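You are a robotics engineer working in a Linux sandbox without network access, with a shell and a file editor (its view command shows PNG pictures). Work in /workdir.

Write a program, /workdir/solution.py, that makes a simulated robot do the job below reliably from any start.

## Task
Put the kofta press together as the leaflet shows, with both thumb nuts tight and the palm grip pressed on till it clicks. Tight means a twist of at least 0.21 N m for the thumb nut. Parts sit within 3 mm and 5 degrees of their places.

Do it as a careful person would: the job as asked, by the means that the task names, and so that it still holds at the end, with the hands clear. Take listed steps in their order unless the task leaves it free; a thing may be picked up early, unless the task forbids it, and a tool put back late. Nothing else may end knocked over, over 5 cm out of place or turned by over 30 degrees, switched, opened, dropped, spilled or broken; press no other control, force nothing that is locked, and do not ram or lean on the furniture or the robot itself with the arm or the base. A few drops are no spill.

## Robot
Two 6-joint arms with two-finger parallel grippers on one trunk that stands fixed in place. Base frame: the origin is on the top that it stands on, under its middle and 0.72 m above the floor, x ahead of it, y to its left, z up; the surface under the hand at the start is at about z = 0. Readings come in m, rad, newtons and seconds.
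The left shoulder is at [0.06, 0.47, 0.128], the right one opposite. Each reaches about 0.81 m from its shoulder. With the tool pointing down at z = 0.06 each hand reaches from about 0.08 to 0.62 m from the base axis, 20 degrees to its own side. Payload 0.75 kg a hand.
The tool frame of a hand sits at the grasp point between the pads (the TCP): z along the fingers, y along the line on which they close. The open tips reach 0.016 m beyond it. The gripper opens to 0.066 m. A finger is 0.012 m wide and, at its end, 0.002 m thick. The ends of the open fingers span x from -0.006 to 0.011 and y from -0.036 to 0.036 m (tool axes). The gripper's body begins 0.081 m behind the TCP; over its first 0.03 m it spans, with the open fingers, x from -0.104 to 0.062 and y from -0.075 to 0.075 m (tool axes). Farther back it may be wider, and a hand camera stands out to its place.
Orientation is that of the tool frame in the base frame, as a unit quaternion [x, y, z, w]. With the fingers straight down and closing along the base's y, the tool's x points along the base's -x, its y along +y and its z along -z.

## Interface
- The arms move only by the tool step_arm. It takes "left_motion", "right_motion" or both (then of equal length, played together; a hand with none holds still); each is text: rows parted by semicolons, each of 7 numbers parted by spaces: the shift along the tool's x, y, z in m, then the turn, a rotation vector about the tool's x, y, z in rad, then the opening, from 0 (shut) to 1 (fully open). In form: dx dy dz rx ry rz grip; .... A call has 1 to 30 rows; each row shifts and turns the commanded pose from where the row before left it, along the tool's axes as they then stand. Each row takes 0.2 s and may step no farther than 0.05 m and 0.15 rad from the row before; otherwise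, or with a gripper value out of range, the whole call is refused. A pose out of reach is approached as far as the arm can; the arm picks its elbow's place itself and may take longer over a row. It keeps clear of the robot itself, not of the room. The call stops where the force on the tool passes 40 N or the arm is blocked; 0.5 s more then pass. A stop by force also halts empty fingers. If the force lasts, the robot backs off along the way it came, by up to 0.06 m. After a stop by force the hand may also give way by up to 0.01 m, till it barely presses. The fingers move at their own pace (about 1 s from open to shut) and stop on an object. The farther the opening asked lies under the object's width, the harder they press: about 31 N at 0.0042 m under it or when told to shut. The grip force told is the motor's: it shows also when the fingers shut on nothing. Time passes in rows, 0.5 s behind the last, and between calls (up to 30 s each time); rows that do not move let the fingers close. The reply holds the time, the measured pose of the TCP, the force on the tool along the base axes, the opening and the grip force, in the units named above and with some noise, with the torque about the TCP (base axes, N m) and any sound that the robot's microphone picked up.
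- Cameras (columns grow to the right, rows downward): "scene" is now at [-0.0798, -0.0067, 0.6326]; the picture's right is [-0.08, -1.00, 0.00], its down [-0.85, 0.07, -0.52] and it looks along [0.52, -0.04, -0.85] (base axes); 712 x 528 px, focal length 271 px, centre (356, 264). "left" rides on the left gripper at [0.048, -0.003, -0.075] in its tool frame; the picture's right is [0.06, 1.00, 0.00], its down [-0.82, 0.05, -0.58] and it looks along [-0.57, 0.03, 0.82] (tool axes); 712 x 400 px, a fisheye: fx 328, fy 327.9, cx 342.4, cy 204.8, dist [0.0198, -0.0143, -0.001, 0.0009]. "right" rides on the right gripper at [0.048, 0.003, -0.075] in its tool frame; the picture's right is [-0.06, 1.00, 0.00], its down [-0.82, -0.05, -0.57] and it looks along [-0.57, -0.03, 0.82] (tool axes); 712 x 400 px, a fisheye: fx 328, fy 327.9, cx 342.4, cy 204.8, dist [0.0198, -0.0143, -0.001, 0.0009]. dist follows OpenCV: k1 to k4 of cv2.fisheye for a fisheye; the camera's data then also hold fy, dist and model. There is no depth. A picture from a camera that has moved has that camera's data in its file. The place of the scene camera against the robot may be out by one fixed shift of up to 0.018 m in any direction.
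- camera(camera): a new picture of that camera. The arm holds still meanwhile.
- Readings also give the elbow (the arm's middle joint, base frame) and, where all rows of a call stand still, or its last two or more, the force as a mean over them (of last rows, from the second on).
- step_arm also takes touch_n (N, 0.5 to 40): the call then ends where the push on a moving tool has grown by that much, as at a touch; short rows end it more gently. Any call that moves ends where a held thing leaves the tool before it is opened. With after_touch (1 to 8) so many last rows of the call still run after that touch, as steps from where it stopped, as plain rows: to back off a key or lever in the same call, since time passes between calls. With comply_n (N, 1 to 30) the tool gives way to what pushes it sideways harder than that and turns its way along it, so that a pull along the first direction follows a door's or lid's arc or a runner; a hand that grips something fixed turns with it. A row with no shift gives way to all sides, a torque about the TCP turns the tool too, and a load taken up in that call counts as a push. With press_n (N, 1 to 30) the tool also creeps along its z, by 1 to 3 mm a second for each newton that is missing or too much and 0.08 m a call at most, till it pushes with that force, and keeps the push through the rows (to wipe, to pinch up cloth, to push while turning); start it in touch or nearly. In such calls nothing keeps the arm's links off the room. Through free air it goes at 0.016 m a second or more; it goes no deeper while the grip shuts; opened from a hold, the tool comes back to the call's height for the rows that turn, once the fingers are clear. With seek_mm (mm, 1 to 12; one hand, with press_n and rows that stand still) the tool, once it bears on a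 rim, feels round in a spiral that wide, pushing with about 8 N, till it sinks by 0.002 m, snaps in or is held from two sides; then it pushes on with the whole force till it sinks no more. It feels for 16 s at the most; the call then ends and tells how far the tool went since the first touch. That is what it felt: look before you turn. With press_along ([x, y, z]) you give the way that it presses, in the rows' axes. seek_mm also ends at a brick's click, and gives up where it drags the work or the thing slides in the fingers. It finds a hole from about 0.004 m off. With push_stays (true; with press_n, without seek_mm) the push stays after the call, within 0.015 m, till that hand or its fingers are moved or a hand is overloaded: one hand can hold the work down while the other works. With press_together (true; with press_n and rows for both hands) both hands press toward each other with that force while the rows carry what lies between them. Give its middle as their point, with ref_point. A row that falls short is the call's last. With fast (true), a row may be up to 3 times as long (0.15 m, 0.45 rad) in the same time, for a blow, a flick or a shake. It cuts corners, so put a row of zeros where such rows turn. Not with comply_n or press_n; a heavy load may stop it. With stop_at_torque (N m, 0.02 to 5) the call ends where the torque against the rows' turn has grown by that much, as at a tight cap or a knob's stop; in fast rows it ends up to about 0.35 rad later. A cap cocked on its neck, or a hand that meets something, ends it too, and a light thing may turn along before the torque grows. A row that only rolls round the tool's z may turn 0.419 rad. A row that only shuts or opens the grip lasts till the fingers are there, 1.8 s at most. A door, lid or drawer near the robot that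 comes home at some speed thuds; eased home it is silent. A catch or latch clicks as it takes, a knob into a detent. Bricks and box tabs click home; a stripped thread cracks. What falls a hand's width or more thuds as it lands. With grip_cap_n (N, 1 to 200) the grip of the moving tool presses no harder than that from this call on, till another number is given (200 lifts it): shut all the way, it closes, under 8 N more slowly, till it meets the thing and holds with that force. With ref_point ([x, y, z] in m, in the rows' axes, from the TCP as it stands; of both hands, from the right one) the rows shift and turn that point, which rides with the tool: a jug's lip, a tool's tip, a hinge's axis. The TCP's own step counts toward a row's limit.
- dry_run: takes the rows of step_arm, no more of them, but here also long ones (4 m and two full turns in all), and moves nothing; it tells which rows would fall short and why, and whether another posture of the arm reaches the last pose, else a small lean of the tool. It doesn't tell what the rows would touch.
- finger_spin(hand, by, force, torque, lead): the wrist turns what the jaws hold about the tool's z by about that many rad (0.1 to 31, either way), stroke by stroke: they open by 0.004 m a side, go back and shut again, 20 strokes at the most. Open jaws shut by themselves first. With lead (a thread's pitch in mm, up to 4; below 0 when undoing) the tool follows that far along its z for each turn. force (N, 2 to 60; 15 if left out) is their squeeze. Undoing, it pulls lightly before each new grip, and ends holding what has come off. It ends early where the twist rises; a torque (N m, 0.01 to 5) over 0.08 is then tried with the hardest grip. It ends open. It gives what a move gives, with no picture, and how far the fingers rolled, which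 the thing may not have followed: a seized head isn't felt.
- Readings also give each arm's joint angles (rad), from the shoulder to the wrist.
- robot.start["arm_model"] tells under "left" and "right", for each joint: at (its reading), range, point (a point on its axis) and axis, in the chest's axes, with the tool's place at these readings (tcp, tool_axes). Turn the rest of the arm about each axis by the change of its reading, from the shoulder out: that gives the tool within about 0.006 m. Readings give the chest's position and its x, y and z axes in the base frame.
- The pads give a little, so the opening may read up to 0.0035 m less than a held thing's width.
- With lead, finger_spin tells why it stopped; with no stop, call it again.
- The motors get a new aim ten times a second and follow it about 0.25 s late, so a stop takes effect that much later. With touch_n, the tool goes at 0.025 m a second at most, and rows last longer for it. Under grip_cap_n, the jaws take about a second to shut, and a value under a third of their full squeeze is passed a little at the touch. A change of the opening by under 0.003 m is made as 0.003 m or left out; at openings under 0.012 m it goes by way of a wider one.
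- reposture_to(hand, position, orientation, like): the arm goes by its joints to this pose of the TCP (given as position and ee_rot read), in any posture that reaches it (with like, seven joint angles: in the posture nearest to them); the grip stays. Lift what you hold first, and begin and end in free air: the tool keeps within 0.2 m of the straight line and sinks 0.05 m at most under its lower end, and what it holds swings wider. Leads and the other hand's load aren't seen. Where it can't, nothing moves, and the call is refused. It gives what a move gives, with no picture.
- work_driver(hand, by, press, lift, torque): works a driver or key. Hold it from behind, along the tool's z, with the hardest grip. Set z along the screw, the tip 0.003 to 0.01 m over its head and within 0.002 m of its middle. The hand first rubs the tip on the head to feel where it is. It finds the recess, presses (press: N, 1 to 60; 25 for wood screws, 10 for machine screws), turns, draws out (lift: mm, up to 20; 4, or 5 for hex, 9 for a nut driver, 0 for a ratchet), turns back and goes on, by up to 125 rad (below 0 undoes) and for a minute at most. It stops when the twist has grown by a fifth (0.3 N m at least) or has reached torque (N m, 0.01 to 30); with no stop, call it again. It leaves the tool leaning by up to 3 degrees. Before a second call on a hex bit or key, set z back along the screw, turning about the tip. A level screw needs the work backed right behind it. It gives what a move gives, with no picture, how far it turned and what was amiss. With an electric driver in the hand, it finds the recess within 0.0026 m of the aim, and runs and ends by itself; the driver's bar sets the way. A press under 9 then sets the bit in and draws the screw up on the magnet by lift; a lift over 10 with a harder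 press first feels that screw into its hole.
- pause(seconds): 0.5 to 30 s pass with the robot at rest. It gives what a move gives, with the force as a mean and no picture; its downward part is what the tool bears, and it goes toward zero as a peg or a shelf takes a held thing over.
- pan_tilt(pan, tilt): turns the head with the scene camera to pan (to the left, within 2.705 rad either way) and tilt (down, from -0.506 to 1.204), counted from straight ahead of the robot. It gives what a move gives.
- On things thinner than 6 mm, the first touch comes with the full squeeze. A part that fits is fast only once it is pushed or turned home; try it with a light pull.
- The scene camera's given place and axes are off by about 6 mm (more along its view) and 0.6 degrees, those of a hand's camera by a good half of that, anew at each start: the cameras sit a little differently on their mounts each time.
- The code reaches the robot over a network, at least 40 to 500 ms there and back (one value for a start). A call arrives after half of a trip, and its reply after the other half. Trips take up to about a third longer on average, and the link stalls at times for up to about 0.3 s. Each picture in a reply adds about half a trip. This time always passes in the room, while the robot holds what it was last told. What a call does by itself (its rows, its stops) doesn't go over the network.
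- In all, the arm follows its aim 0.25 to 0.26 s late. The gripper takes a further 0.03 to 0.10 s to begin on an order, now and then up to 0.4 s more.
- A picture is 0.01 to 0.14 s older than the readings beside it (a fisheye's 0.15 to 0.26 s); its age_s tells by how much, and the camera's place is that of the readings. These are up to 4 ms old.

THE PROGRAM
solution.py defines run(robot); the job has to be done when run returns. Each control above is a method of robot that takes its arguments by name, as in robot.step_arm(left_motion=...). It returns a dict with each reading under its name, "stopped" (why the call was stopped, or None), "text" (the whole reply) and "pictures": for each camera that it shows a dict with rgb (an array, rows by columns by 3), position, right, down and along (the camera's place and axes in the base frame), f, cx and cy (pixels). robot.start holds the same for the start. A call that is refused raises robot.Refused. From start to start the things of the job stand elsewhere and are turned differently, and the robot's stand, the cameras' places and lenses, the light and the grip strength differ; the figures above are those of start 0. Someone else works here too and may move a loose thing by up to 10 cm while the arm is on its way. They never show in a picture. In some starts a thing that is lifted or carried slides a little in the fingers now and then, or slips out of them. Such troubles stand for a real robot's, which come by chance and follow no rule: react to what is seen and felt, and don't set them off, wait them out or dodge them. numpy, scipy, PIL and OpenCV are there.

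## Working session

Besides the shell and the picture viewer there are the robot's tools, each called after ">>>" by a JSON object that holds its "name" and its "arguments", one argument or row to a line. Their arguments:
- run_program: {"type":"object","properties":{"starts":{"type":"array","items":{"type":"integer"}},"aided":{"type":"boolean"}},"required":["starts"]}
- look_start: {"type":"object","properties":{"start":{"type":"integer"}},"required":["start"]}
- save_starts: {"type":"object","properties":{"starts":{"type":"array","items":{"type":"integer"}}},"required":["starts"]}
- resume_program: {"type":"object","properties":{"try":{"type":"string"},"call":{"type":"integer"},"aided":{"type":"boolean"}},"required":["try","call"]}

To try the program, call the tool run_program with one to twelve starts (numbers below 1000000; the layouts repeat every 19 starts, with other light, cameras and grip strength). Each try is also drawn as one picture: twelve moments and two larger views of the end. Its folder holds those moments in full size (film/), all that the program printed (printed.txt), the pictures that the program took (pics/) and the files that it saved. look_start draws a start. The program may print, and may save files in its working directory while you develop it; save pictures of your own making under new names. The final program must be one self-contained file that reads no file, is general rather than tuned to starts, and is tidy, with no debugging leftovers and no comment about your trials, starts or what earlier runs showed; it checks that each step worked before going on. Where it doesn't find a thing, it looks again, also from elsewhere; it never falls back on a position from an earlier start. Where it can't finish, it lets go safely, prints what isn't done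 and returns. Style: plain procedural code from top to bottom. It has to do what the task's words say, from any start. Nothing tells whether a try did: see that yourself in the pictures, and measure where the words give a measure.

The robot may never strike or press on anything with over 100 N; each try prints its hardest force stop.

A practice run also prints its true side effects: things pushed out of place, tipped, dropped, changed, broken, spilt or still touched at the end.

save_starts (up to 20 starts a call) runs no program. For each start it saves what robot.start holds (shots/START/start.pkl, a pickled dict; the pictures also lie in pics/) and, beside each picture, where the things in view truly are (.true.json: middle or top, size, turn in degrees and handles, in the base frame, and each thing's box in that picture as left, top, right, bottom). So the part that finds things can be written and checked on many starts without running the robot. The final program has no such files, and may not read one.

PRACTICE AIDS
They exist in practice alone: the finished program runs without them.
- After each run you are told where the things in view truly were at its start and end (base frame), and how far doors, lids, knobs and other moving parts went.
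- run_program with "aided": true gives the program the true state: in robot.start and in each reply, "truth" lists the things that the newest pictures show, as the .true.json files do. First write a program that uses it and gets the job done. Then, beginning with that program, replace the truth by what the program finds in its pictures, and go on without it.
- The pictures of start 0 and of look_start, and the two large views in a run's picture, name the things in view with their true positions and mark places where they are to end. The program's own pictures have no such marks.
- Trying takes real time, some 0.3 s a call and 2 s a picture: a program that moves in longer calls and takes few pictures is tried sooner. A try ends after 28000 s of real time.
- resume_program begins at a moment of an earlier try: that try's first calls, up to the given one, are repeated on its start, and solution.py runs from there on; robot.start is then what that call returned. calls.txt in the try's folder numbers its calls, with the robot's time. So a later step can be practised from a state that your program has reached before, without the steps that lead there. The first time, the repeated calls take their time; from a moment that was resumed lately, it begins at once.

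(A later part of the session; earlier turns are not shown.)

```bash
cd /workdir; cat src/h_plans.py src/i_locate.py
```

```text
# ---------------------------------------------------------------- choosing grasps

GRASPS = {  # the width of each part where it is taken, and the heights on it where the pads may lie
    "cup": (50, (14, 17)), "sleeve": (20, (42, 34)), "cradle": (63, (4, 7)), "nozzle": (59, (37, 40)),
    "barrel": (51, (68,)), "piston": (10, (93,)), "guide": (56, (12, 14)), "yoke": (36, (7, 8.5)),
    "nut": (30, (9.5, 12)), "grip": (38, (17, 20))}
PLACES = {  # in the leaflet's order: how high each part comes to rest, and the heights where it meets an opening
    "cup": (16, (22,)), "sleeve": (16, (193,)), "cradle": (66, (193,)), "nozzle": (46, (74,)), "barrel": (78, (90,)),
    "piston": (78, (158,)), "guide": (151, (210,)), "yoke": (168, (210, 193)), "nut": (184, (193,)), "grip": (199, (210,))}
PARTS = [name for kind in PLACES for name in NAMES if name.split()[0] == kind]
BARS = ("cradle", "yoke")
TALL = ("barrel", "piston")  # held so high that the hand's camera has to look down to see the base
HOME, RIM = 2.2 * MM, 3.3 * MM  # how near to its place, or to an opening, a part is taken to rest on it
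YAWS = np.arange(24) * 15 * DEG
TILTS = np.array([0, 10, 20, 30, 40, 50, 56, 62, -10, -20, -40, -50]) * DEG
HOVER, LIFT = 35 * MM, 45 * MM
PAD = shift(-3.5 * MM, 0, -10 * MM)  # from the middle of the pads to the TCP


def width_of(kind):
    return GRASPS[kind][0] * MM


def wide_for(kind):
    return min(FULL_OPENING, width_of(kind) + 16 * MM)


def strain(q):
    """How awkward a posture is."""
    return 1.5 * max(0, 1 - q[2]) + max(0, q[2] - 2.3) + 0.15 * abs(q[3]) + 0.06 * abs(q[5]) + max(0, 0.6 - q[4])


def cheapest(hand, options, opening, things, slack=0.0):
    """Of options (cost, tool poses, result), the cost and result of the best that the arm can pass through freely."""
    ranked = []
    for cost, poses, result in options:
        qs = list(itertools.takewhile(lambda q: q is not None, (reachable(hand, T, slack) for T in poses)))
        if len(qs) == len(poses) and np.ptp(qs, axis=0).max() < 1.5:
            ranked.append((cost + max(map(strain, qs)), qs, result))
    balls, best = hand_balls(opening), (np.inf, None)
    least = np.where(np.r_[balls[:, 2] > 0, [False] * 7], 0.3 * MM, 4 * MM) - 0.02 * slack
    for cost, qs, result in sorted(ranked, key=lambda option: option[0]):
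        if cost >= best[0]:
            break
        world = np.array([arm_balls(hand, q, balls) for q in qs])
        if (np.minimum(gaps(world, things), world[..., 2] - world[..., 3]) > least).all() and (
                fixed_gaps(world) > 0.01).all():
            free = gaps(world + [0, 0, 15 * MM, 0], things).min()
            best = min(best, (cost + max(0, 1 - free / (15 * MM)), result), key=lambda option: option[0])
    return best


def fits_hand(kind, hold):
    """Whether the open hand goes round a part with the tool at hold in the part's frame."""
    return gaps(carried(hand_balls(wide_for(kind)), hold), [(np.eye(4), kind)]).min() > 0.5 * MM


def lowering(T, rise, drop=0.0):
    """The poses on the straight way down to drop above T, from rise above it."""
    return [moved(T, UP * up) for up in np.linspace(rise, drop, int((rise - drop) / 0.02) + 2)]


def rise_over(place, seated):
    """How far above its seat the tool begins to lower a part."""
    rise = place.entries[0] + 20 * MM
    return max(rise, ROD_TOP + 36 * MM - seated[2, 3]) if place.holder else rise


def goal_of(place):
    return pose_of(place.holder) @ place.pose if place.holder else place.pose


def places_on_base(name):
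    """The place of a part in the press, in each way that it may be turned."""
    kind = name.split()[0]
    z, entries = PLACES[kind]
    taken = [thing.anchor[0, 3] for other, thing in W.things.items() if other != name and thing.kind == kind and thing.holder]
    return [SimpleNamespace(holder="base", pose=shift(x, 0, z * MM) @ turn("z", spin), cost=0.0,
                            entries=[(entry - z) * MM for entry in entries])
            for x in ((-ROD_X, ROD_X) if kind in TWINS else (0.0,)) if x not in taken
            for spin in ((0, np.pi) if kind in BARS else YAWS)]


def is_seated(name, leeway=3 * MM):
    if name not in W.things or W.things[name].holder != "base":
        return False
    T = local_pose(name, W.x)
    return T[2, 3] < PLACES[W.things[name].kind][0] * MM + leeway and lean(T) < 4 * DEG


def is_guided(T, place):
    """Whether a part at T has entered the first opening on the way to a place, or is there."""
    way = (T - goal_of(place))[:3, 3]
    return np.hypot(*way[:2]) < 6 * MM and way[2] < max(place.entries[0] - RIM, HOME) and lean(inverse(T) @ goal_of(place)) < 0.2


def plan_place(hand, name, hold, places, slack=0.0):
    """The best way to set a part down with the tool at hold in its frame: (cost, (place, drop))."""
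    kind, options = W.things[name].kind, []
    for place in places:
        seated = goal_of(place) @ hold
        if kind in TALL and place.holder and (seated @ nominal_mount(hand))[2, 2] > -0.52 + slack:
            continue
        for drop in (0.0, 0.02, 0.035, 0.048) if kind == "sleeve" and place.holder else (0.0, 0.007, 0.014)[:1 + 2 * (slack > 0.1)]:
            options.append((place.cost + 15 * drop, lowering(seated, rise_over(place, seated), drop), (place, drop)))
    return cheapest(hand, options, wide_for(kind), obstacles([name]), slack)


def plan_pick(hand, name, holds):
    """The best of the holds to take a part with: (cost, hold)."""
    T, kind = pose_of(name), W.things[name].kind
    options = [(3 * max(0, abs((T @ hold)[2, 1]) - 0.05), [T @ hold @ shift(z=-HOVER), T @ hold @ shift(z=-HOVER / 2), T @ hold,
                                                           moved(T @ hold, UP * LIFT)], hold) for hold in holds]
    return cheapest(hand, options, wide_for(kind), obstacles([name]))


def plan_carry(name, places, hands=SIDE):
    """The best way for one hand to take a part to one of the places: (cost, hand, hold), or None."""
    kind, best = W.things[name].kind, None
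    for hand, tilt, (rank, height) in itertools.product(hands, TILTS, enumerate(GRASPS[kind][1])):
        failures = sum(np.exp(-abs(tilt - tried) / 0.3) for other, tried in W.failed if other == hand)
        start = 0.5 * abs(tilt) + 0.4 * rank + 0.6 * failures
        holds = [shift(z=height * MM) @ pointing(yaw, tilt) @ PAD for yaw in YAWS]
        for alike in [holds[k::12] for k in range(12)] if kind in BARS else [holds]:
            if (best and start >= best[0]) or not fits_hand(kind, alike[0]):
                continue
            cost, hold = plan_pick(hand, name, alike)
            if hold is not None and not (best and start + cost >= best[0]):
                cost += start + plan_place(hand, name, hold, places)[0]
                if cost < (best[0] if best else np.inf):
                    best = cost, hand, hold
    return best


def distance_from(hand, points):
    return np.linalg.norm((np.asarray(points) - shoulder(hand))[..., :2], axis=-1)


def on_table(T, cost=0.0):
    return SimpleNamespace(holder=None, pose=T, cost=cost, entries=[0.0])


def table_spots(name, hands, keep_off=()):
    """A few free spots on the table where one hand can stand a part and one take it again, each as a list of places."""
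    kind, things, found = W.things[name].kind, obstacles([name]) + list(keep_off), []
    spots = np.array([(x, y, 0.02, width_of(kind) / 2) for x in np.arange(0.1, 0.56, 0.02) for y in np.arange(-0.44, 0.45, 0.02)])
    free = np.minimum(gaps(spots, things), fixed_gaps(spots) - 0.03)
    cost = 20 * (0.07 - free).clip(0) + np.where(free < 0.02, np.inf, 0)
    for hand, weight in zip(hands, (2, 4)):
        way = distance_from(hand, spots[:, :3])
        cost += weight * (np.abs(way - 0.4) - 0.08).clip(0) + np.where(way > 0.72, np.inf, 0)
    while len(found) < 5 and cost.min() < np.inf:
        spot = spots[cost.argmin(), :2]
        poses = [shift(*spot) @ turn("z", yaw) for yaw in YAWS]
        balls = np.array([carried(part_balls(kind), T) for T in poses])
        clear = np.minimum(gaps(balls, things), fixed_gaps(balls)).min(1) > 12 * MM
        if clear.any():
            found.append([on_table(T, 0.5 * cost.min()) for T in itertools.compress(poses, clear)])
        cost[np.linalg.norm(spots[:, :2] - spot, axis=1) < (0.06 if clear.any() else 0.01)] = np.inf
    return found


def plan_relay(name, places, keep_off=()):
    """The best first leg for a part, to a spot on the table from where it gets to the places: (hand, hold, spot)."""
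    thing, error, best = W.things[name], W.x[W.slot[name]], (np.inf, None)
    for first, second in sorted(itertools.product(SIDE, SIDE), key=lambda hands: distance_from(
            hands[0], pose_of(name)[:3, 3]) + distance_from(hands[1], goal_of(places[0])[:3, 3])):
        for spot in table_spots(name, (first, second), keep_off):
            leg = plan_carry(name, spot, [first]) if best[0] > 2 else None
            if leg and leg[0] < best[0]:
                there = plan_place(first, name, leg[2], spot)[1][0].pose
                W.things[name] = SimpleNamespace(kind=thing.kind, anchor=moved(there, -error[:3], -error[3:]), holder=None)
                onward = plan_carry(name, places, [second])
                W.things[name] = thing
                cost = leg[0] + (onward[0] if onward else 5 + 10 * distance_from(second, there[:3, 3]))
                best = min(best, (cost, (first, leg[2], spot)), key=lambda option: option[0])
    if best[1] is None:
        raise Trouble(f"no hand can take the {name}")
    return best[1]




# ---------------------------------------------------------------- keeping track of things

VIEWS = [(yaw, tilt) for yaw in (0, 40, -40, 80, -80) for tilt in (0, 20, 40, -15)]
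SWEEP = [(0.35, 0), (0.15, 0.2), (0.15, -0.2), (0.35, 0.35), (0.35, -0.35), (0.58, 0), (0.58, 0.35), (0.58, -0.35),
         (0.3, 0.58), (0.3, -0.58)]


def scene_view():
    for hand in SIDE:
        park(hand)
    return picture("scene")


def close_view(point, name, skip=0):
    """A picture of a point from close by. Each skip gives another viewpoint."""
    hands = sorted(SIDE, key=lambda hand: abs(distance_from(hand, point) - 0.4))
    first = 4 * skip % len(VIEWS)
    viewpoints = hands, point, (0.22, 0.28, 0.34), VIEWS[first:] + VIEWS[:first]
    return visit(*viewpoints, [name]) or visit(*viewpoints, W.things)


def fit_base(view):
    """Fits the base, which may have been pushed. Returns its share of edges found."""
    in_view = look_up(view.lit, project(view, apply(inverse(eye_pose(view, W.x)), centre_of("base"))))
    return best_fit(view, "base", [(0.0, 0 * SHIFTED)] + [(0.1, SHIFTED), (0.22, 7 * SHIFTED)] * int(in_view))


def review(view, names):
    """Finds again those of the things that are lost or have left their places. Returns whether one is missing."""
    for name in names:
        if name not in W.things or (W.things[name].holder is None and is_gone(view, name)):
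            if not find(view, name):
                W.things.pop(name, None)
    return any(name not in W.things for name in names)


def review_table():
    view = scene_view()
    if fit_base(view) < 0.55:
        former = heading(pose_of("base"))
        find(view, "base")
        if abs(wrap(heading(pose_of("base")) - former)) > np.pi / 2:
            W.things["base"].anchor = W.things["base"].anchor @ turn("z", np.pi)
    if "leaflet" not in W.things or is_gone(view, "leaflet"):
        find_leaflet(view)
    review(view, NAMES[1:])


def locate_base():
    for skip in range(3):
        view = close_view(pose_of("base")[:3, 3] + UP * 0.1, "base", skip)
        if view and fit_base(view) > 0.55:
            return view
        review_table()
    raise Trouble("the base can't be made out")


def find_on_base(view, name, highest=0.2, need=0.6):
    """Looks for a part at its place in the press, and on the way down to it. Returns the share of its edges found."""
    return best_fit(view, name, [
        (0.06 * (height > 0), (moved(place.pose, UP * height), spread_of(1.5, 3, 2, 1), "base", middle_of(name.split()[0])[2]))
        for place in places_on_base(name)[::len(YAWS)]
        for height in np.arange(0, min(highest, place.entries[0]) + 5 * MM, 9 * MM)], need)


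def sweep_for(name):
    """Looks over the table with the hands' cameras, for a part that the head doesn't see."""
    for x, y in SWEEP:
        view = close_view(np.array([x, y, 0.06]), name)
        if view and find(view, name) > 0.55:
            return
        W.things.pop(name, None)


def locate(name):
    """Makes sure from close by of how a part lies, and that the things round it are still there."""
    for attempt in range(4):
        if name not in W.things:
            sweep_for(name) if attempt == 2 else review_table()
        point = centre_of(name) if name in W.things else None
        view = None if point is None else close_view(point, name, attempt)
        if view:
            fit_base(view)
            on_base = W.things[name].holder == "base"
            share = find_on_base(view, name) if on_base else find(view, name, around(view, point, 0.13))
            if share > 0.55 or (share and attempt == 3):
                near = [other for other in NAMES[1:] if other in W.things and np.linalg.norm(centre_of(other) - point) < 0.22]
                if review(view, [other for other in near if other != name]):
                    review_table()
                return
            if attempt or not share:
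                del W.things[name]
    raise Trouble(f"the {name} can't be found")
```

```bash
cd /workdir; cat src/j_skills.py src/k_drag.py
```

```text
# ---------------------------------------------------------------- picking and setting down

HOLD_SPREAD = np.array([1 * MM, 0.4 * MM, 1 * MM, 0.7 * DEG, 0.8 * DEG, 1.5 * DEG])
SLID_SPREAD = np.array([3 * MM, 0.5 * MM, 4 * MM, 2 * DEG, 6 * DEG, 3 * DEG])
LEAD_STEP = np.array([3 * MM, 3 * MM, 6 * MM, 1 * DEG, 1 * DEG, 1 * DEG])


def check_hold(hand):
    arm = W.arm[hand]
    if abs(arm.opening - width_of(W.things[arm.held].kind)) > 6 * MM:
        raise Trouble(f"the {arm.held} has left the fingers")


def fit_held(view):
    """Measures afresh how a part sits in the fingers, in which it may have slid."""
    arm = W.arm[view.camera]
    check_hold(view.camera)
    best_fit(view, arm.held, [(handicap, (arm.seat, spread, view.camera, arm.pads)) for handicap, spread in (
        (0.0, HOLD_SPREAD), (0.08, SLID_SPREAD), (0.2, 2.5 * SLID_SPREAD))])
    if np.abs(W.x[W.slot[arm.held]] / HOLD_SPREAD).max() > 2.5:
        arm.seat = local_pose(arm.held, W.x)


def look(hand, name=None):
    """Takes a picture with a hand, and fits the base, what the hand holds and the named thing, which has to be there."""
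    view, before = picture(hand), pose_of("base")
    if W.arm[hand].held:
        fit_held(view)
    share = fit_base(view)
    if name not in (None, "base"):
        share = best_fit(view, name, [(0.0, 0 * SHIFTED), (0.1, SHIFTED)])
    if name and not share:
        raise Trouble(f"the {name} is not where it was")
    if np.abs(pose_of("base") - before)[:3].dot([ROD_X, 0, 0, 1]).max() > 15 * MM:
        raise Trouble("the base has moved")


def close_in(hand, name, hold, width, opening, squeeze=200):
    """Takes the tool to hold in a thing's frame, looking on the way, and shuts the fingers on the given width."""
    arm = W.arm[hand]
    park(other_hand(hand))
    arm.grip = FULL_OPENING

    def grasp(back=0.0):
        return pose_of(name) @ hold @ shift(z=-back)

    travel(hand, grasp(HOVER))
    loosen(name, spread_of(1.5, 0, 0, 1))
    look(hand, name)
    arm.grip = opening
    for back in (25 * MM, 18 * MM):
        steer(hand, grasp(back))
    look(hand, name)
    for back in (14, 12, 11, 10, 9.5):
        miss = steer(hand, grasp(back * MM))
        if abs(miss[:3] @ grasp()[:3, 1]) < 0.2 * (opening - width):
            break
    for back in (4 * MM, 0):
        steer(hand, grasp(back))
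    set_grip(hand, 0, squeeze)
    if abs(arm.opening - width + 1.5 * MM) > 4 * MM:
        raise Trouble(f"the {name} is not between the fingers")


def rise(hand, way):
    """Lifts the tool straight up, as far as the arm reaches."""
    start = tool_pose(hand)
    for up in np.linspace(0, way, int(way / 0.05) + 2)[1:]:
        if reachable(hand, moved(start, UP * up), 0.12) is not None:
            steer(hand, moved(start, UP * up), pace=0.015, learn=0)


def lift_clear(hand):
    """Lifts what a hand holds off the table, or out of the press."""
    T = pose_of(W.arm[hand].held)
    spot = apply(inverse(pose_of("base")), T[:3, 3])
    in_press = abs(spot[0]) < ROD_X + 0.015 and abs(spot[1]) < 0.015
    rise(hand, max(0.01, PLACES[W.things[W.arm[hand].held].kind][1][0] * MM + 0.02 - T[2, 3]) if in_press else LIFT)


def take_hold(hand, name, hold):
    arm, kind = W.arm[hand], W.things[name].kind
    W.grasp = hand, -np.arcsin(hold[2, 0])
    close_in(hand, name, hold, width_of(kind), wide_for(kind))
    arm.held, arm.pads, arm.came_from = name, (hold @ inverse(PAD))[2, 3], pose_of(name)
    arm.place, arm.tries = None, 0
    local = inverse(tool_pose(hand)) @ pose_of(name)
    arm.seat = moved(local, [0, -apply(local, UP * arm.pads)[1], 0])
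    put(name, arm.seat, HOLD_SPREAD, hand, arm.pads)


def pick(hand, name, hold):
    take_hold(hand, name, hold)
    lift_clear(hand)
    look(hand)


def above(hand, place, height):
    """The tool pose that holds a part at a height over its place."""
    return moved(goal_of(place) @ inverse(local_pose(W.arm[hand].held, W.x)), UP * height)


def height_over(hand, place):
    return -miss_of(hand, above(hand, place, 0))[2]


def line_up(hand, place):
    """Brings a part to just above the first opening on its way."""
    entry = place.entries[0]
    for height in [*np.arange(height_over(hand, place), entry + 12 * MM, -0.04)[1:], entry + 12 * MM, entry + 8 * MM]:
        steer(hand, above(hand, place, height))
    look(hand, place.holder)
    for height in (6, 5, 4, 3.5, 3, 2.5, 2):
        if np.hypot(*steer(hand, above(hand, place, entry + height * MM))[:2]) < 0.7 * MM:
            break
    if place.holder:
        look(hand, place.holder)


def push_down(hand, end, give, rims=(), till_click=False):
    """Moves the tool straight down to the pose end. Returns how far above it the tool comes to a halt.

    The arm yields and twists under a push, so its aim leads ever more: by up to give, but only a little at the end
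    and at the heights rims, where a part may stand on the edge of an opening.
    """
    lead, height = np.zeros(6), np.inf
    while True:
        before, height = height, -miss_of(hand, end)[2]
        nearest = min([abs(height - rim) for rim in rims] + [1.0])
        most = 2 * MM if before - 0.4 * MM < height < HOME else 8 * MM if nearest < RIM else give
        if height < 0.5 * MM or lead[2] < -most or W.arm[hand].force[2] > 35 or (till_click and W.clicked):
            return height
        step = 4 * MM if min(nearest, height) < 12 * MM or lead[2] < -3 * MM else 12 * MM
        goal = moved(end, UP * max(height - step, -1.5 * MM))
        steer(hand, moved(goal, lead[:3], lead[3:]), learn=0)
        lead += 0.5 * miss_of(hand, goal).clip(-LEAD_STEP, LEAD_STEP)


def lower(hand, place, drop):
    """Lowers a part to drop above its place. It is pushed through a tight fit, and felt in where it stands on a rim."""
    arm, rims = W.arm[hand], [entry - drop for entry in place.entries]
    for attempt in range(5):
        height = push_down(hand, above(hand, place, drop), 50 * MM if place.holder else 4 * MM, rims)
        if height < HOME or not place.holder or min(abs(height - rim) for rim in rims) > RIM:
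            return
        relax(hand)
        if attempt % 2:
            send(hand, [], rest=3, press_n=6, seek_mm=3, press_along=list(-arm.aim[2, :3]))
            arm.aim = arm.read
            look(hand)
        else:
            for up in (6, 5, 4):
                steer(hand, above(hand, place, drop + height + up * MM))
                look(hand)
    raise Trouble(f"the {arm.held} doesn't go in")


def let_go(hand, place):
    """Opens the fingers, draws the hand off and looks where the part has come to rest."""
    arm = W.arm[hand]
    name, kind = arm.held, W.things[arm.held].kind
    relax(hand)
    look(hand)
    height, clear = height_over(hand, place), rise_over(place, above(hand, place, 0))
    set_grip(hand, wide_for(kind))
    put(name, place.pose, spread_of(1.5, 1, 1, 1), place.holder, arm.pads)
    arm.held = None
    rise(hand, 0.03)
    view = picture(hand)
    fit_base(view)
    if not place.holder:
        fit_thing(view, name)
    elif not (find_on_base(view, name, height, 0.55) or find_on_base(view, name, need=0.62)):
        put(name, moved(place.pose, UP * max(height, 8 * MM)), spread_of(1.5, 3, 2, 1), place.holder, arm.pads)
    rise(hand, max(0.005, clear - height - 0.03))


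def set_down(hand, places):
    """Takes what a hand holds to the best of the places and leaves it there."""
    name = W.arm[hand].held
    hold = inverse(local_pose(name, W.x))
    way = next(filter(None, (plan_place(hand, name, hold, places, slack)[1] for slack in (0.0, 0.06, 0.12))), None)
    if way is None:
        raise Trouble(f"there is no way to set the {name} down")
    place, drop = way
    W.arm[hand].place = place
    if not is_guided(pose_of(name), place):
        loosen("base", SHIFTED / 6)
        travel(hand, above(hand, place, rise_over(place, above(hand, place, 0))))
        look(hand, place.holder)
        line_up(hand, place)
    lower(hand, place, drop)
    let_go(hand, place)


def put_aside(hand):
    """Stands what a hand holds on a free spot of the table, or lays it back, unless it has got to its place."""
    arm = W.arm[hand]
    if arm.place and is_guided(pose_of(arm.held), arm.place):
        return let_go(hand, arm.place)
    lift_clear(hand)
    look(hand)
    places = [place for spot in table_spots(arm.held, (hand, hand)) for place in spot]
    set_down(hand, places + [on_table(arm.came_from, 5.0)] * int(arm.came_from[2, 3] < 0.06))


def give_up(hand):
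    """Lowers what a hand holds straight down till it touches, and leaves it there."""
    arm, start = W.arm[hand], tool_pose(hand)
    push_down(hand, moved(start, -UP * (start[2, 3] - 20 * MM)), 8 * MM)
    relax(hand)
    set_grip(hand, FULL_OPENING)
    del W.things[arm.held]
    arm.held = None


def recover():
    """Gets both hands empty and clear after a step has gone wrong, and looks what has changed."""
    slipped = []
    for hand, arm in W.arm.items():
        relax(hand)
        if arm.held:
            set_grip(hand, 0)
            if abs(arm.opening - width_of(W.things[arm.held].kind)) > 6 * MM:
                slipped.append(arm.held)
                del W.things[arm.held]
                arm.held = None
            elif arm.tries < 3:
                arm.tries += 1
                put_aside(hand)
            else:
                give_up(hand)
        if arm.grip == 0:
            set_grip(hand, min(FULL_OPENING, arm.opening + 12 * MM))
        if tool_pose(hand)[2, 3] < 0.26:
            rise(hand, 0.04)
    for name in slipped:
        find_on_base(locate_base(), name)
    if "base" in W.things:
        review_table()
# ---------------------------------------------------------------- bringing the base within reach

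UPRIGHT_REACH = 0.51  # how far from a shoulder a tool can stand upright over a rod
TRAIL = 0.18  # pulled by a rod, the base follows like a trailer of this length
PLATE_BALLS = np.array([(x, y, 10, 15) for x in range(-75, 76, 25) for y in range(-40, 41, 20)]) * MM


def farthest_rod(T):
    """How far the worst of the rods and the middle of a base at T is from its nearer shoulder."""
    points = apply(T, np.outer((-ROD_X, 0, ROD_X), (1, 0, 0)))
    return np.min([distance_from(hand, points) for hand in SIDE], 0).max()


def trailed(T, rod, way):
    """The poses that a base at T goes through when its rod at x = rod is moved by way."""
    poses, count = [T], int(np.linalg.norm(way) / 0.02) + 1
    for _ in range(count):
        ahead = apply(poses[-1], [rod, 0, 0]) + way / count
        line = (ahead - apply(poses[-1], [rod - np.sign(rod) * TRAIL, 0, 0])) * np.sign(rod)
        poses.append(shift(*ahead) @ turn("z", np.arctan2(line[1], line[0])) @ shift(-rod))
    return poses


def plan_tow_grasp(rod, poses, things):
    """The hand, and its hold on the base, that can lead a rod along the poses of the base: (hand, hold) or None."""
    options, balls = [], hand_balls(40 * MM)
    way = [apply(T, [rod, 0, 0]) - apply(poses[0], [rod, 0, 0]) for T in poses]
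    for hand, yaw, tilt in itertools.product(SIDE, np.array([0, 20, -20, 40, -40]) * DEG, np.array([55, 65, 45]) * DEG):
        pads = apply(poses[0], [rod, 0, 48 * MM])
        tool = shift(*pads) @ pointing(outward(hand, pads) + yaw, tilt) @ shift(PAD[0, 3])
        tools = [tool @ shift(z=-HOVER)] + [moved(tool, step) for step in way] + [moved(tool, way[-1]) @ shift(z=-HOVER)]
        qs = [reachable(hand, T) for T in tools]
        if all(q is not None for q in qs):
            options.append((max(map(strain, qs)) + 0.5 * abs(yaw) + abs(tilt - 55 * DEG), hand, tool, qs))
    for _, hand, tool, qs in sorted(options, key=lambda option: option[0]):
        if room(hand, qs, balls, things).min() > 12 * MM and all(
                room(hand, [q], balls, [(T, "base")])[0] > 6 * MM for q, T in zip(qs, poses[:1] + poses + poses[-1:])):
            return hand, inverse(poses[0]) @ tool
    return None


def plan_tow():
    """The easiest pull that brings the base within reach: (rod, poses, hand, hold, the parts in the way)."""
    T, steps = pose_of("base"), np.arange(-0.3, 0.31, 0.02)
    names = [name for name in W.things if "base" not in unknowns_of(name)]
    pulls = [(rod, trailed(T, rod, np.array([x, y, 0]))) for rod in (-ROD_X, ROD_X) for x in steps for y in steps
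             if 0.01 < np.hypot(x, y) < 0.3]
    pulls = [(rod, poses) for rod, poses in pulls if farthest_rod(poses[-1]) < UPRIGHT_REACH - 0.012]
    options = []
    for rod, poses in pulls:
        swept = np.array([carried(PLATE_BALLS, pose) for pose in poses])
        cost, in_the_way = 0.1 * len(poses) + 20 * max(0, farthest_rod(poses[-1]) - UPRIGHT_REACH + 0.035), []
        for name in names:
            free = gaps(swept, [(pose_of(name), W.things[name].kind)]).min(1)
            if (free < np.minimum(free[0] - 1 * MM, 10 * MM + 1.5 * MM * np.arange(len(poses)))).any():
                in_the_way.append(name)
            cost += 1 if name in in_the_way else 15 * max(0, 0.04 - free[-1])
        if fixed_gaps(swept).min() > 0.06 and all(W.things[name].kind in GRASPS for name in in_the_way):
            options.append((cost, rod, poses, in_the_way))
    for _, rod, poses, in_the_way in sorted(options, key=lambda option: option[0]):
        grasp = plan_tow_grasp(rod, poses, obstacles(["base"] + in_the_way))
        if grasp:
            return rod, poses, *grasp, in_the_way
    raise Trouble("the base is out of reach and can't be pulled nearer")


def drag(hand, hold, rod, poses):
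    """Pulls the base by a rod along the poses. The aim has to lead, for the arm gives way."""
    arm = W.arm[hand]
    way = apply(poses[-1], [rod, 0, 0]) - apply(poses[0], [rod, 0, 0])
    close_in(hand, "base", hold, 8 * MM, 40 * MM)
    start, lead = tool_pose(hand), np.zeros(6)
    try:
        for _ in range(len(poses) * 3 + 12):
            done = (tool_pose(hand) - start)[:3, 3] @ unit(way)
            if done > np.linalg.norm(way) - 3 * MM:
                break
            goal = moved(start, unit(way) * min(done + 15 * MM, np.linalg.norm(way)))
            steer(hand, moved(goal, lead[:3], lead[3:]), learn=0)
            miss = miss_of(hand, goal)
            lead += 0.5 * (miss - np.r_[unit(way) * 3 * MM, 0, 0, 0])
            lead = lead.clip(*np.outer((-1, 1), (0.07, 0.07, 0.015, 0.15, 0.15, 0.15)))
    finally:
        gone = (tool_pose(hand) - start)[:3, 3] * [1, 1, 0]
        put("base", trailed(pose_of("base"), rod, gone)[-1], spread_of(8, 0.2, 0.05, 5))
        relax(hand)
        set_grip(hand, 40 * MM)
    steer(hand, tool_pose(hand) @ shift(z=-HOVER), learn=0)
    locate_base()


def bring_base():
    """Sees to it that both rods can be reached from straight above, first clearing the base's way of parts."""
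    for _ in range(10):
        if farthest_rod(pose_of("base")) < UPRIGHT_REACH + (0.025 if is_seated("cup") else 0):
            return
        rod, poses, hand, hold, in_the_way = plan_tow()
        if in_the_way:
            keep_off = [(T, "base") for T in poses + [poses[-1] @ shift(*(hold @ shift(z=-0.12))[:2, 3])]]
            name = in_the_way[0]
            locate(name)
            ahead = [on_table(poses[-1] @ shift(z=0.15) @ turn("z", yaw)) for yaw in YAWS]
            hand, hold, spot = plan_relay(name, ahead, keep_off)
            pick(hand, name, hold)
            set_down(hand, spot)
        else:
            drag(hand, hold, rod, poses)
    raise Trouble("the base doesn't come within reach")
```

```bash
cd /workdir; cat src/l_nuts.py src/m_job.py dev.py build.py lib.py resume.py ed.py
```

```text
# ---------------------------------------------------------------- the thumb nuts

PITCH = 1.25 * MM
STROKE = 2.7  # how far the wrist rolls to either side
NEAR_YOKE = 177.8 * MM  # the first nut waits here, for alone it would rock the yoke
TIGHT, LEAST_TIGHT = 0.39, 0.33  # twists as read, with the wrist's friction in them


def note_nut(name, height):
    put(name, shift(W.things[name].anchor[0, 3], 0, height), spread_of(0.4, 0.8, 0.3, 0), "base")


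def height_of(name):
    return local_pose(name, W.x)[2, 3]


def take_nut(name, squeeze):
    """Takes a nut on its rod from straight above, with the wrist rolled back. Returns the hand and its hold."""
    note_nut(name, height_of(name))
    spot = pose_of(name)[:3, 3] + UP * 18.5 * MM
    hand = min(SIDE, key=lambda hand: distance_from(hand, spot))
    hold = inverse(pose_of(name)) @ shift(*spot) @ pointing(outward(hand, spot)) @ turn("z", -STROKE)
    close_in(hand, name, hold, width_of("nut"), 42 * MM, squeeze)
    return hand, hold


def run_down(name, lowest):
    """Spins a nut down its rod, stroke by stroke, till it is snug or at the height lowest."""
    hand, hold = take_nut(name, 14)
    for _ in range(16):
        wanted = np.clip((height_of(name) - lowest) / PITCH * 2 * np.pi, 0, 2 * STROKE)
        start = joints(hand, W.arm[hand].read)[5]
        stopped = roll(hand, wanted, stop_at_torque=0.13)
        turned = abs(joints(hand, W.arm[hand].read)[5] - start)
        note_nut(name, height_of(name) - turned / (2 * np.pi) * PITCH)
        set_grip(hand, 42 * MM)
        if wanted < 2 * STROKE and not stopped or stopped and height_of(name) < NEAR_YOKE + 1 * MM:
            return rise(hand, HOVER)
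        roll(hand, -turned)
        look(hand, name)
        for _ in range(3):
            if np.abs(steer(hand, pose_of(name) @ hold)[:3]).max() < 1 * MM:
                break
        set_grip(hand, 0, 14)
    raise Trouble(f"the {name} doesn't run down")


def tighten(name):
    """Twists a nut till it is tight, or the fingers slip on it. Returns the twist, and how far the wrist rolled."""
    hand = take_nut(name, 200)[0]
    arm, before, most, turned, most_at = W.arm[hand], 0.0, 0.0, 0.0, 0.0
    while turned < 2 * STROKE - 0.2 and most < TIGHT and (most < LEAST_TIGHT or turned < most_at + 1.2):
        step = np.clip((TIGHT + 0.05 - max(before, arm.twist)) / 2.7, 0.025, 0.12)
        before = arm.twist if turned else 0.0
        send(hand, [arm.aim @ turn("z", step)], rest=3)
        turned += step
        if (before + arm.twist) / 2 > most:
            most, most_at = (before + arm.twist) / 2, turned
    relax(hand)
    set_grip(hand, 42 * MM)
    rise(hand, HOVER)
    return most, most_at


def fasten():
    """Runs both nuts down, then tightens them in turn till neither gives any more."""
    bring_base()
    for name, lowest in (("nut", NEAR_YOKE), ("nut 2", 173 * MM)):
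        if height_of(name) > NEAR_YOKE + 0.5 * MM:
            run_down(name, lowest)
    firm = 0
    for name in ("nut 2", "nut") * 4:
        twist, turned = tighten(name)
        firm = firm + 1 if twist > LEAST_TIGHT else 0
        if firm >= 3 and turned < 0.8:
            return
    raise Trouble("the nuts don't get tight")


# ---------------------------------------------------------------- the job

def calibrate(hand):
    """Learns the errors of an arm by looking at the base and the things round it from several sides."""
    seen = 0
    for yaw, tilt in ((0, 10), (45, 10), (-45, 10), (0, 35)):
        view = visit([hand], pose_of("base")[:3, 3] + UP * 0.05, (0.34, 0.4, 0.46),
                     [(yaw, tilt + more) for more in (0, 10, 20)], W.things)
        if view:
            fit_fingers(view)
            if (fit_thing(view, "base", 0.55) or 0) >= 0.55:
                fit_near_things(view)
                seen += 1
    if seen < 2:
        raise Trouble(f"the {hand} hand doesn't see the base")


def survey():
    """Finds all things with the head, calibrates the arms on them, and checks each part from close by."""
    start_estimate()
    note(W.robot.pan_tilt(pan=0.0, tilt=1.0))
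    view = scene_view()
    W.table = table_top(view)
    find_leaflet(view)
    clearest = find(view, "base")
    if clearest < 0.55:
        raise Trouble("the base can't be found")
    review(view, NAMES[1:])
    W.unknown_height = 0.085 if "piston" in W.things else 0.135
    for hand in SIDE:
        calibrate(hand)
    if (fit_thing(scene_view(), "base") or 0) < clearest - 0.2:
        raise Trouble("the base was moved")
    for name in sorted(PARTS, key=lambda name: centre_of(name)[1] if name in W.things else 1.0):
        locate(name)
    W.unknown_height = 0.0


def push_on(name, place):
    """Takes hold of a part that has stuck on its way into its place, and pushes it on."""
    plan = plan_carry(name, [place])
    if not plan:
        raise Trouble(f"no hand can push the {name} on")
    take_hold(plan[1], name, plan[2])
    look(plan[1])
    set_down(plan[1], [place])


def carry(name, places):
    """Takes a part to one of the places, or to the table if no one grasp serves for taking and fitting it."""
    plan, kind = plan_carry(name, places), W.things[name].kind
    if not plan and kind in ("sleeve", "barrel") and lean(pose_of(name)) > 1:  # both ends are alike
        put(name, pose_of(name) @ shift(*2 * middle_of(kind)) @ turn("y", np.pi), spread_of(2, 0.3, 0.1, 2))
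        plan = plan_carry(name, places)
    hand, hold, places = (*plan[1:], places) if plan else plan_relay(name, places)
    pick(hand, name, hold)
    set_down(hand, places)


def assemble(name):
    """Brings a part to its place, and sees that it sits there."""
    for attempt in range(5):
        bring_base()
        if not is_seated(name):
            locate(name)
        if is_seated(name, (3 + 0.5 * attempt) * MM):
            seat = shift(W.things[name].anchor[0, 3], 0, PLACES[W.things[name].kind][0] * MM)
            return put(name, seat, spread_of(1, 1, 0.5, 0.5), "base")
        T, places = pose_of(name), places_on_base(name)
        entered = [place for place in places if is_guided(T, place)]
        if entered:
            push_on(name, min(entered, key=lambda place: np.linalg.norm(rotation_between(goal_of(place), T))))
        else:
            carry(name, places)
    raise Trouble(f"the {name} isn't in its place")


def click_grip():
    """Presses on the top of the palm grip with shut fingers, till it clicks."""
    def touch(hand, yaw, tilt):
        top = apply(pose_of("grip"), UP * 27 * MM)
        return shift(*top) @ pointing(outward(hand, top) + yaw, tilt) @ shift(-4 * MM, 0, -16 * MM)

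    assemble("grip")
    if W.clicked:
        return
    ways = [cheapest(hand, [(2 * tilt, lowering(touch(hand, yaw, tilt), HOVER), (hand, yaw, tilt))
                            for yaw in YAWS for tilt in TILTS[:4]], 0, obstacles(["grip"])) for hand in SIDE]
    way = min(ways, key=lambda way: way[0])[1]
    if way is None:
        raise Trouble("no hand can press on the palm grip")
    hand = way[0]
    park(other_hand(hand))
    W.arm[hand].grip = FULL_OPENING
    travel(hand, moved(touch(*way), UP * HOVER))
    look(hand, "grip")
    set_grip(hand, 0)
    for up in (20, 10, 6):
        steer(hand, moved(touch(*way), UP * up * MM))
    push_down(hand, moved(touch(*way), -UP * 10 * MM), 80 * MM, till_click=True)
    relax(hand)
    rise(hand, HOVER)
    if not W.clicked:
        raise Trouble("the palm grip hasn't clicked")


def succeeds(step, *arguments, tries=6):
    """Tries a step several times, getting clear in between and avoiding the grasps that have failed."""
    for _ in range(tries):
        W.grasp = None
        try:
            step(*arguments)
            return True
        except (Trouble, W.robot.Refused) as trouble:
            print(f"Trouble: {trouble}")
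            if step is not recover:
                W.failed += [W.grasp] if W.grasp else []
                succeeds(recover, tries=6)
    return False


def run(robot):
    begin(robot)
    steps = [("finding the parts", survey)] + [(f"fitting the {name}", assemble, name) for name in PARTS[:-1]]
    steps += [("tightening the nuts", fasten), ("pressing on the palm grip", click_grip)]
    while steps and succeeds(*steps[0][1:]):
        del steps[0]
        W.failed, W.clicked = [], False
    for hand in SIDE:
        succeeds(park, hand, tries=2)
    print("Not done: " + ", ".join(step[0] for step in steps) if steps else "The press is assembled.")


# ================================================================ dev harness (not part of the solution)
import pickle, time, traceback, os
KIND={'press base':'base','drip cup':'cup','leg sleeve':'sleeve','ring cradle':'cradle','brass nozzle':'nozzle','steel barrel':'barrel','piston':'piston','barrel guide':'guide','yoke bar':'yoke','thumb nut':'nut','palm grip':'grip','wooden rest':'rest','drying board':'board','leaflet':'leaflet'}
D=SimpleNamespace(lines=[],n=0,calls=0,truth=None,depth=0,t0=time.time(),view=None,fits=[],shots=[],cpu=time.process_time())
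np.set_printoptions(precision=1,suppress=True,linewidth=200)
def log(*a):
    flush_view()
    D.lines.append(f"{D.calls:4d} "+' '*D.depth+' '.join(str(x) for x in a))
def m6(v): return np.r_[np.asarray(v[:3])/MM,np.asarray(v[3:])/DEG]
def flush_view():
    if D.view is None: return
    v,D.view=D.view,None
    D.lines.append(f"{D.calls:4d} "+' '*D.depth+f"pic {D.n} {v.camera} "+' '.join(D.fits))
    im=v.image.clip(0,255).astype(np.uint8)[:,:,::-1].copy()
    for n in v.tried:
        if n not in W.things: continue
        T=pose_of(n); e=thing_edges(v,W.things[n].kind,T,solids([n]))
        if len(e[0])==0: continue
        px,nr,_=project_edges(v,inverse(eye_pose(v,W.x))@T,e); off,w=match_edges(v,px,nr,e[4],1.2)
        for p,o,ww in zip(px,off,w): cv2.circle(im,tuple(int(round(c*16)) for c in p),10,(255,255,0) if ww>0.5 and abs(o)<1.2 else (255,0,255),-1,cv2.LINE_AA,4)
    cv2.putText(im,str(D.n),(5,15),0,0.5,(0,255,255)); cv2.imwrite(f'o{D.n:03d}.jpg',im)
class Spy:
    def __init__(s,r): s.r=r; s.start=r.start; s.Refused=r.Refused; D.truth=r.start.get('truth')
    def __getattr__(s,k):
        def f(**a):
            flush_view()
            r=getattr(s.r,k)(**a); D.calls+=1
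            if k=='camera':
                D.n+=1; D.truth=r.get('truth')
                D.shots.append(dict(n=D.n,camera=a['camera'],pic={q:(cv2.imencode('.png',z)[1] if q=='rgb' else z) for q,z in r['pictures'][a['camera']].items()},truth=D.truth,state=state()))
            else:
                extra=[l for l in r['text'].split('\n') if not l.startswith(('clock','left_','right_','chest','head','left joints','right joints','stops so far'))]
                if extra or r['stopped']: log('>>',k,extra)
            return r
        return f
def state():
    import copy
    return copy.deepcopy({k:(v.astype(np.float64) if k=='P' else v) for k,v in vars(W).items() if k not in('robot','reply')})
def vs_truth(n):
    if not D.truth: return ''
    k=W.things[n].kind; T=pose_of(n)
    ts=[t for t in D.truth if KIND.get(t['name'])==k]
    if not ts: return ''
    c=apply(T,[0,0,HALF[k]*MM]); t=min(ts,key=lambda t:np.linalg.norm(c-t['centre']))
    return ' e%s t%.0f/%s'%(str(np.rint((c-t['centre'])/MM).astype(int)).replace('  ',' '),lean(T)/DEG,t['tilt'])
HALF=dict(base=96.5,cup=10,sleeve=25,cradle=4,nozzle=22,barrel=40,piston=66,guide=8.5,yoke=4,nut=7,grip=13.5,rest=8,board=22,leaflet=132)
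def wrap_fn(name,before=None,after=None):
    if name not in globals(): return
    f=globals()[name]
    def g(*a,**k):
        if before: log(before(*a,**k)); D.depth+=1
        try: r=f(*a,**k)
        except Trouble as e:
            if before: log('TROUBLE',e)
            raise
        finally:
            if before: D.depth-=1
        if after:
            t=after(r,*a,**k)
            if t: log(t)
        return r
    globals()[name]=g
def _pic(r,*a,**k): D.view=r; r.tried=[]; D.fits=[]
def _fit(r,v,n,*a,**k):
    if r is not None and D.view is v:
        v.tried.append(n); D.fits.append(f"{n}:{r:.2f}"+vs_truth(n)+(' L'+str(m6(W.x[W.slot[n]])) if W.things[n].holder else '')+';')
def ang(T): return f"tilt {np.degrees(np.arccos(np.clip(-T[2,2],-1,1))):.0f}"
def _best(r,v,n,gs,*a,**k):
    D.inside=False
    if D.view is v and gs:
        if n in W.things and (r or n!='base'): _fit(r,v,n)
        elif n not in W.things: D.fits.append(n+':none;')
_bf=best_fit
def best_fit(*a,**k):
    D.inside=True
    return _bf(*a,**k)
D.inside=False
wrap_fn('picture',after=_pic); wrap_fn('fit_thing',after=lambda *a,**k:None if D.inside else _fit(*a,**k)); wrap_fn('best_fit',after=_best)
wrap_fn('tighten',after=lambda r,n:f"tight {n} {r}")
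wrap_fn('roll',after=lambda r,h,a,**k:f"roll {a:.2f} twist {W.arm[h].twist} {bool(r)}")
wrap_fn('send',after=lambda r,h,a,*x,**k:f"twist {W.arm[h].twist} F {W.arm[h].force} {W.arm[h].opening/MM:.1f}" if k.get('rest')==3 else '')
wrap_fn('plan_tow',after=lambda r:f"TOW {r[0]} {len(r[1])} {r[2]} {r[4]}")
wrap_fn('steer',after=lambda r,h,g,*a,**k:f"steer z={g[2,3]/MM:.1f} miss {m6(r)} trim {np.rint(W.arm[h].trim/MM).astype(int)} F {np.rint(W.arm[h].force).astype(int)}")
wrap_fn('set_grip',after=lambda r,h,o,*a,**k:f"grip {o/MM:.0f} -> {W.arm[h].opening/MM:.1f} {W.arm[h].squeeze}N")
wrap_fn('travel',after=lambda r,h,g,*a,**k:f"travel {h} {g[:3,3]/MM} {ang(g)} miss {m6(miss_of(h,g))[:3]}")
wrap_fn('pick',before=lambda h,n,hold,*a:f"PICK {n} {h} {ang(hold)} q={joints(h,pose_of(n)@hold)} cpu {time.process_time()-D.cpu:.0f} real {time.time()-D.t0:.0f}")
for _n in ('set_down','survey','calibrate','drag','tighten','run_down','push_on','click_grip','give_up','recover','assemble','put_aside','locate','review_table','sweep_for','locate_base','lower','let_go','hand_over'):
    wrap_fn(_n,before=(lambda n:lambda *a,**k:n.upper()+' '+' '.join(x for x in a if isinstance(x,str)))(_n))
_run=run
def run(robot):
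    try: _run(Spy(robot))
    except Exception: log(traceback.format_exc()); print(traceback.format_exc()[-90:])
    finally:
        log('END cpu',time.process_time()-D.cpu,'real',time.time()-D.t0)
        print('cpu',round(time.process_time()-D.cpu)); open('log.txt','w').write('\n'.join(D.lines)+'\n'); pickle.dump(D.shots,open('shots.pkl','wb'))
import glob,sys
src=''.join(open(f).read() for f in sorted(glob.glob('/workdir/src/[a-z]_*.py')))
if 'final' not in sys.argv: src+=open('/workdir/dev.py').read()
compile(src,'solution.py','exec')
open('/workdir/solution.py','w').write(src); print(len(src.split('\n')),'lines')
"""dev: loads src/*.py into one namespace"""
import glob,pickle,cv2,numpy as np
def load(extra=''):
    g={}
    for f in sorted(glob.glob('/workdir/src/[a-z]_*.py')):
        exec(compile(open(f).read(),f,'exec'),g)
    return g
KIND={'press base':'base','drip cup':'cup','leg sleeve':'sleeve','ring cradle':'cradle','brass nozzle':'nozzle','steel barrel':'barrel','piston':'piston','barrel guide':'guide','yoke bar':'yoke','thumb nut':'nut','palm grip':'grip','wooden rest':'rest','drying board':'board','leaflet':'leaflet'}
def overlay(g,view,names,scale=1,im=None):
    W=g['W']
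    if im is None:
        im=cv2.resize(view.image.clip(0,255).astype(np.uint8)[:,:,::-1].copy(),None,fx=scale,fy=scale,interpolation=cv2.INTER_CUBIC)
    for n in names:
        T=g['pose_of'](n); e=g['thing_edges'](view,W.things[n].kind,T,g['solids']([n]))
        if len(e[0])==0: continue
        M=np.linalg.inv(g['eye_pose'](view,W.x))@T
        px,nr,_=g['project_edges'](view,M,e)
        off,w=g['match_edges'](view,px,nr,e[4],1.2)
        for p,o,ww in zip(px,off,w):
            c=(255,255,0) if ww>0.5 and abs(o)<1.2 else (255,0,255)
            cv2.circle(im,tuple(int(round(v*16)) for v in (p+0.5)*scale-0.5),12,c,-1,cv2.LINE_AA,4)
    return im
_cache={}
def shots(run):
    if run not in _cache: _cache[run]=pickle.load(open(f'/workdir/runs/{run}/shots.pkl','rb'))
    return _cache[run]
def restore(g,run,n):
    import copy
    s=shots(run)[n-1]; vars(g['W']).update(copy.deepcopy(s['state']))
    pic={**s['pic'],'rgb':cv2.imdecode(s['pic']['rgb'],cv2.IMREAD_UNCHANGED)}
    return g['make_view'](s['camera'],pic),s
"""resume.py run pic file : builds solution.py that restores the state of that picture and runs file's body()"""
import sys,glob,pickle,base64,zlib,lib
src=''.join(open(f).read() for f in sorted(glob.glob('/workdir/src/[a-z]_*.py')))
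s=lib.shots(sys.argv[1])[int(sys.argv[2])-1]['state']
s['P']=s['P'].astype('float64')
blob=base64.b64encode(zlib.compress(pickle.dumps(s))).decode()
src+=f'''
import pickle,base64,zlib
def run(robot):
    vars(W).update(pickle.loads(zlib.decompress(base64.b64decode("{blob}")))); W.robot=robot; W.reply=robot.start
    body()
'''+open(sys.argv[3]).read()+open('/workdir/dev.py').read()
open('/workdir/solution.py','w').write(src)
line=[l for l in open(glob.glob(f'/workdir/runs/{sys.argv[1]}*/log.txt')[0]) if f' pic {sys.argv[2]} ' in l][0]
print('call',line.split()[0])
def edit(p,*pairs):
    s=open(p).read()
    for a,b in pairs:
        assert a in s,(p,a[:70])
        s=s.replace(a,b)
    open(p,'w').write(s)
```

```bash
cd /workdir; grep -h ">>" runs/021*/log.txt | sed 's/^ *[0-9]* *//' | sed 's/[0-9.]\+/N/g' | cut -c1-260 | sort | uniq -c | sort -rn | head -20; cat stalls.py | head -40; cat t15.py | head -40; cat tr.py
```

```text
    929 >> step_arm ['stops so far: N, the hardest at N N']
     11 >> step_arm ['right hand out of reach, approached as far as the arm can: row N (row N: joint N at its end (N is at the shoulder); short by N m and N rad)']
      4 >> step_arm ['stops so far: N, the hardest at N N', 'stopped in row N (right hand): the held thing left the tool; the commanded pose is now the measured one']
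      4 >> step_arm ['heard: snap']
      3 >> step_arm ['stops so far: N, the hardest at N N', 'stopped in row N (right hand): the torque grew by the amount asked; the commanded pose is now the measured one']
      3 >> step_arm ['heard: snap', 'stops so far: N, the hardest at N N']
      2 >> step_arm ['stops so far: N, the hardest at N N', 'stopped in row N (right hand): the force on the tool passed its limit at N N (the readings are from after the stop); the commanded pose is now the measured one']
      2 >> step_arm ['stopped in row N (right hand): the torque grew by the amount asked; the commanded pose is now the measured one']
      2 >> step_arm ['stopped in row N (left hand): the torque grew by the amount asked; the commanded pose is now the measured one']
      1 >> step_arm ['the left tool went since the first touch: [N, -N, -N]', 'stopped in row N (left hand): it sank and bears again, or is held from two sides; the commanded pose is now the measured one']
      1 >> step_arm ['stops so far: N, the hardest at N N', 'stopped in row N (left hand): the force on the tool passed its limit at N N (the readings are from after the stop); the commanded pose is now the measured one']
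      1 >> step_arm ['stopped in row N (right hand): the held thing left the tool; the commanded pose is now the measured one']
      1 >> step_arm ['stopped in row N (left hand): the held thing left the tool; the commanded pose is now the measured one']
      1 >> step_arm ['right hand out of reach, approached as far as the arm can: row N (row N: joint N at its end (N is at the shoulder); short by N m and N rad)', 'stops so far: N, the hardest at N N', 'stopped in row N (right hand): the force on the tool passed its 
      1 >> step_arm ['heard: thud', 'stopped in row N (right hand): the held thing left the tool; the commanded pose is now the measured one']
"""stalls.py RUNPREFIX: where parts stalled while being lowered (height over seat: lead)"""
import sys,glob,re,collections
out=collections.defaultdict(list)
for f in sorted(glob.glob(f'/workdir/runs/{sys.argv[1]}*/log.txt')):
    run=f.split('/')[-2].split('start')[1]; name=None; zs=None
    for l in open(f):
        m=re.search(r'(PICK|PUSH_ON) (\w+)',l)
        if m: name=m.group(2)
        if ' LOWER' in l: zs=[]; n0=int(l.split()[0]); continue
        if zs is not None:
            m=re.search(r'steer z=([\d.]+) miss \[\s*(\S+)\s+(\S+)\s+(\S+).*F \[\s*\S+\s+\S+\s+(-?\d+)',l)
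            if m: zs.append((float(m.group(1))-float(m.group(4)),-float(m.group(4)),int(m.group(5))))
            if 'LET_GO' in l or 'TROUBLE' in l:
                st=[]
                for k,(z,lead,F) in enumerate(zs):
                    if lead>4.5 and (k+1==len(zs) or zs[k+1][1]<lead-1): st.append(f"{z-zs[-1][0]:.0f}:{lead:.0f}/{F}N")
                if st: out[name].append(f"s{run}@{n0}[{' '.join(st)}]")
                else: out[name].append('.')
                zs=None
for k,v in out.items(): print(k,' '.join(v))
import sys,numpy as np,vis,re
from lib import *
g=load(); W=g['W']; globals().update({k:v for k,v in g.items() if k[0]!='_'})
def trial(run,n,name,inv):
    v,s=restore(g,run,n); T=pose_of(name); hand=W.things[name].holder
    if hand:
        A=local_pose(name,W.x); A=A@shift(z=.014)@turn('y',np.pi) if inv else A
        r=best_fit(v,name,[(0,(A,spread_of(1.5,1.5,2,2),hand,.007))],0.2)
    else:
        A=shift(*T[:2,3])@resting('nut',180*inv,0)
        r=best_fit(v,name,[(0,(A,spread_of(3,.3,.1,3)))],0.2)
    return int(100*r),v
for r,c,h,soft,tell in ((7.8,5.5,1.5,(),(4,5,6)),(7.8,5.5,1.5,(5,6),(4,5,6)),(7.8,5.5,1.5,(0,5,6),(4,5,6)),(7.8,5.5,1.5,(5,6),(1,4,5,6)),(7.8,5.3,1.3,(5,6),(1,4,5,6)),(8,5.6,1.6,(5,6),(1,4,5,6))):
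    SHAPES['nut']=[lathe([(r,0),(r,4),(15.15,4),(15.15,14),(4,14),(4,h),(c,0)],soft=soft,telling=tell)]
    print(r,c,soft,tell,[(trial('021_start6',n,'nut',0)[0],trial('021_start6',n,'nut',1)[0]) for n in (178,179,180,181)],'| upright:',[(trial('021_start6',n,'nut',0)[0],trial('021_start6',n,'nut',1)[0]) for n in (172,173,174,175)],[(trial('021_start5',n,'nut 2',0)[0],trial('021_start5',n,'nut 2',1)[0]) for n in (133,134,135,136)])
"""tr.py run names n1 n2 ..: truth relative to base"""
import sys,glob,pickle,numpy as np
d=f'/workdir/runs/{sys.argv[1]}'
S={s['n']:s for s in pickle.load(open(d+'/shots.pkl','rb'))}
for n in sys.argv[3:]:
    T=S[int(n)]['truth'] or []
    b=[t for t in T if t['name']=='press base']
    out=[]
    for t in T:
        if any(k in t['name'] for k in sys.argv[2].split(',')) and b:
            c=(np.array(t['centre'])-b[0]['centre'])*1000; c[2]=t['centre'][2]*1000
            out.append(f"{t['name'].split()[-1]} {np.round(c,1)} t{t['tilt']} y{t['yaw']:.0f}")
    print(n,'; '.join(out))
```

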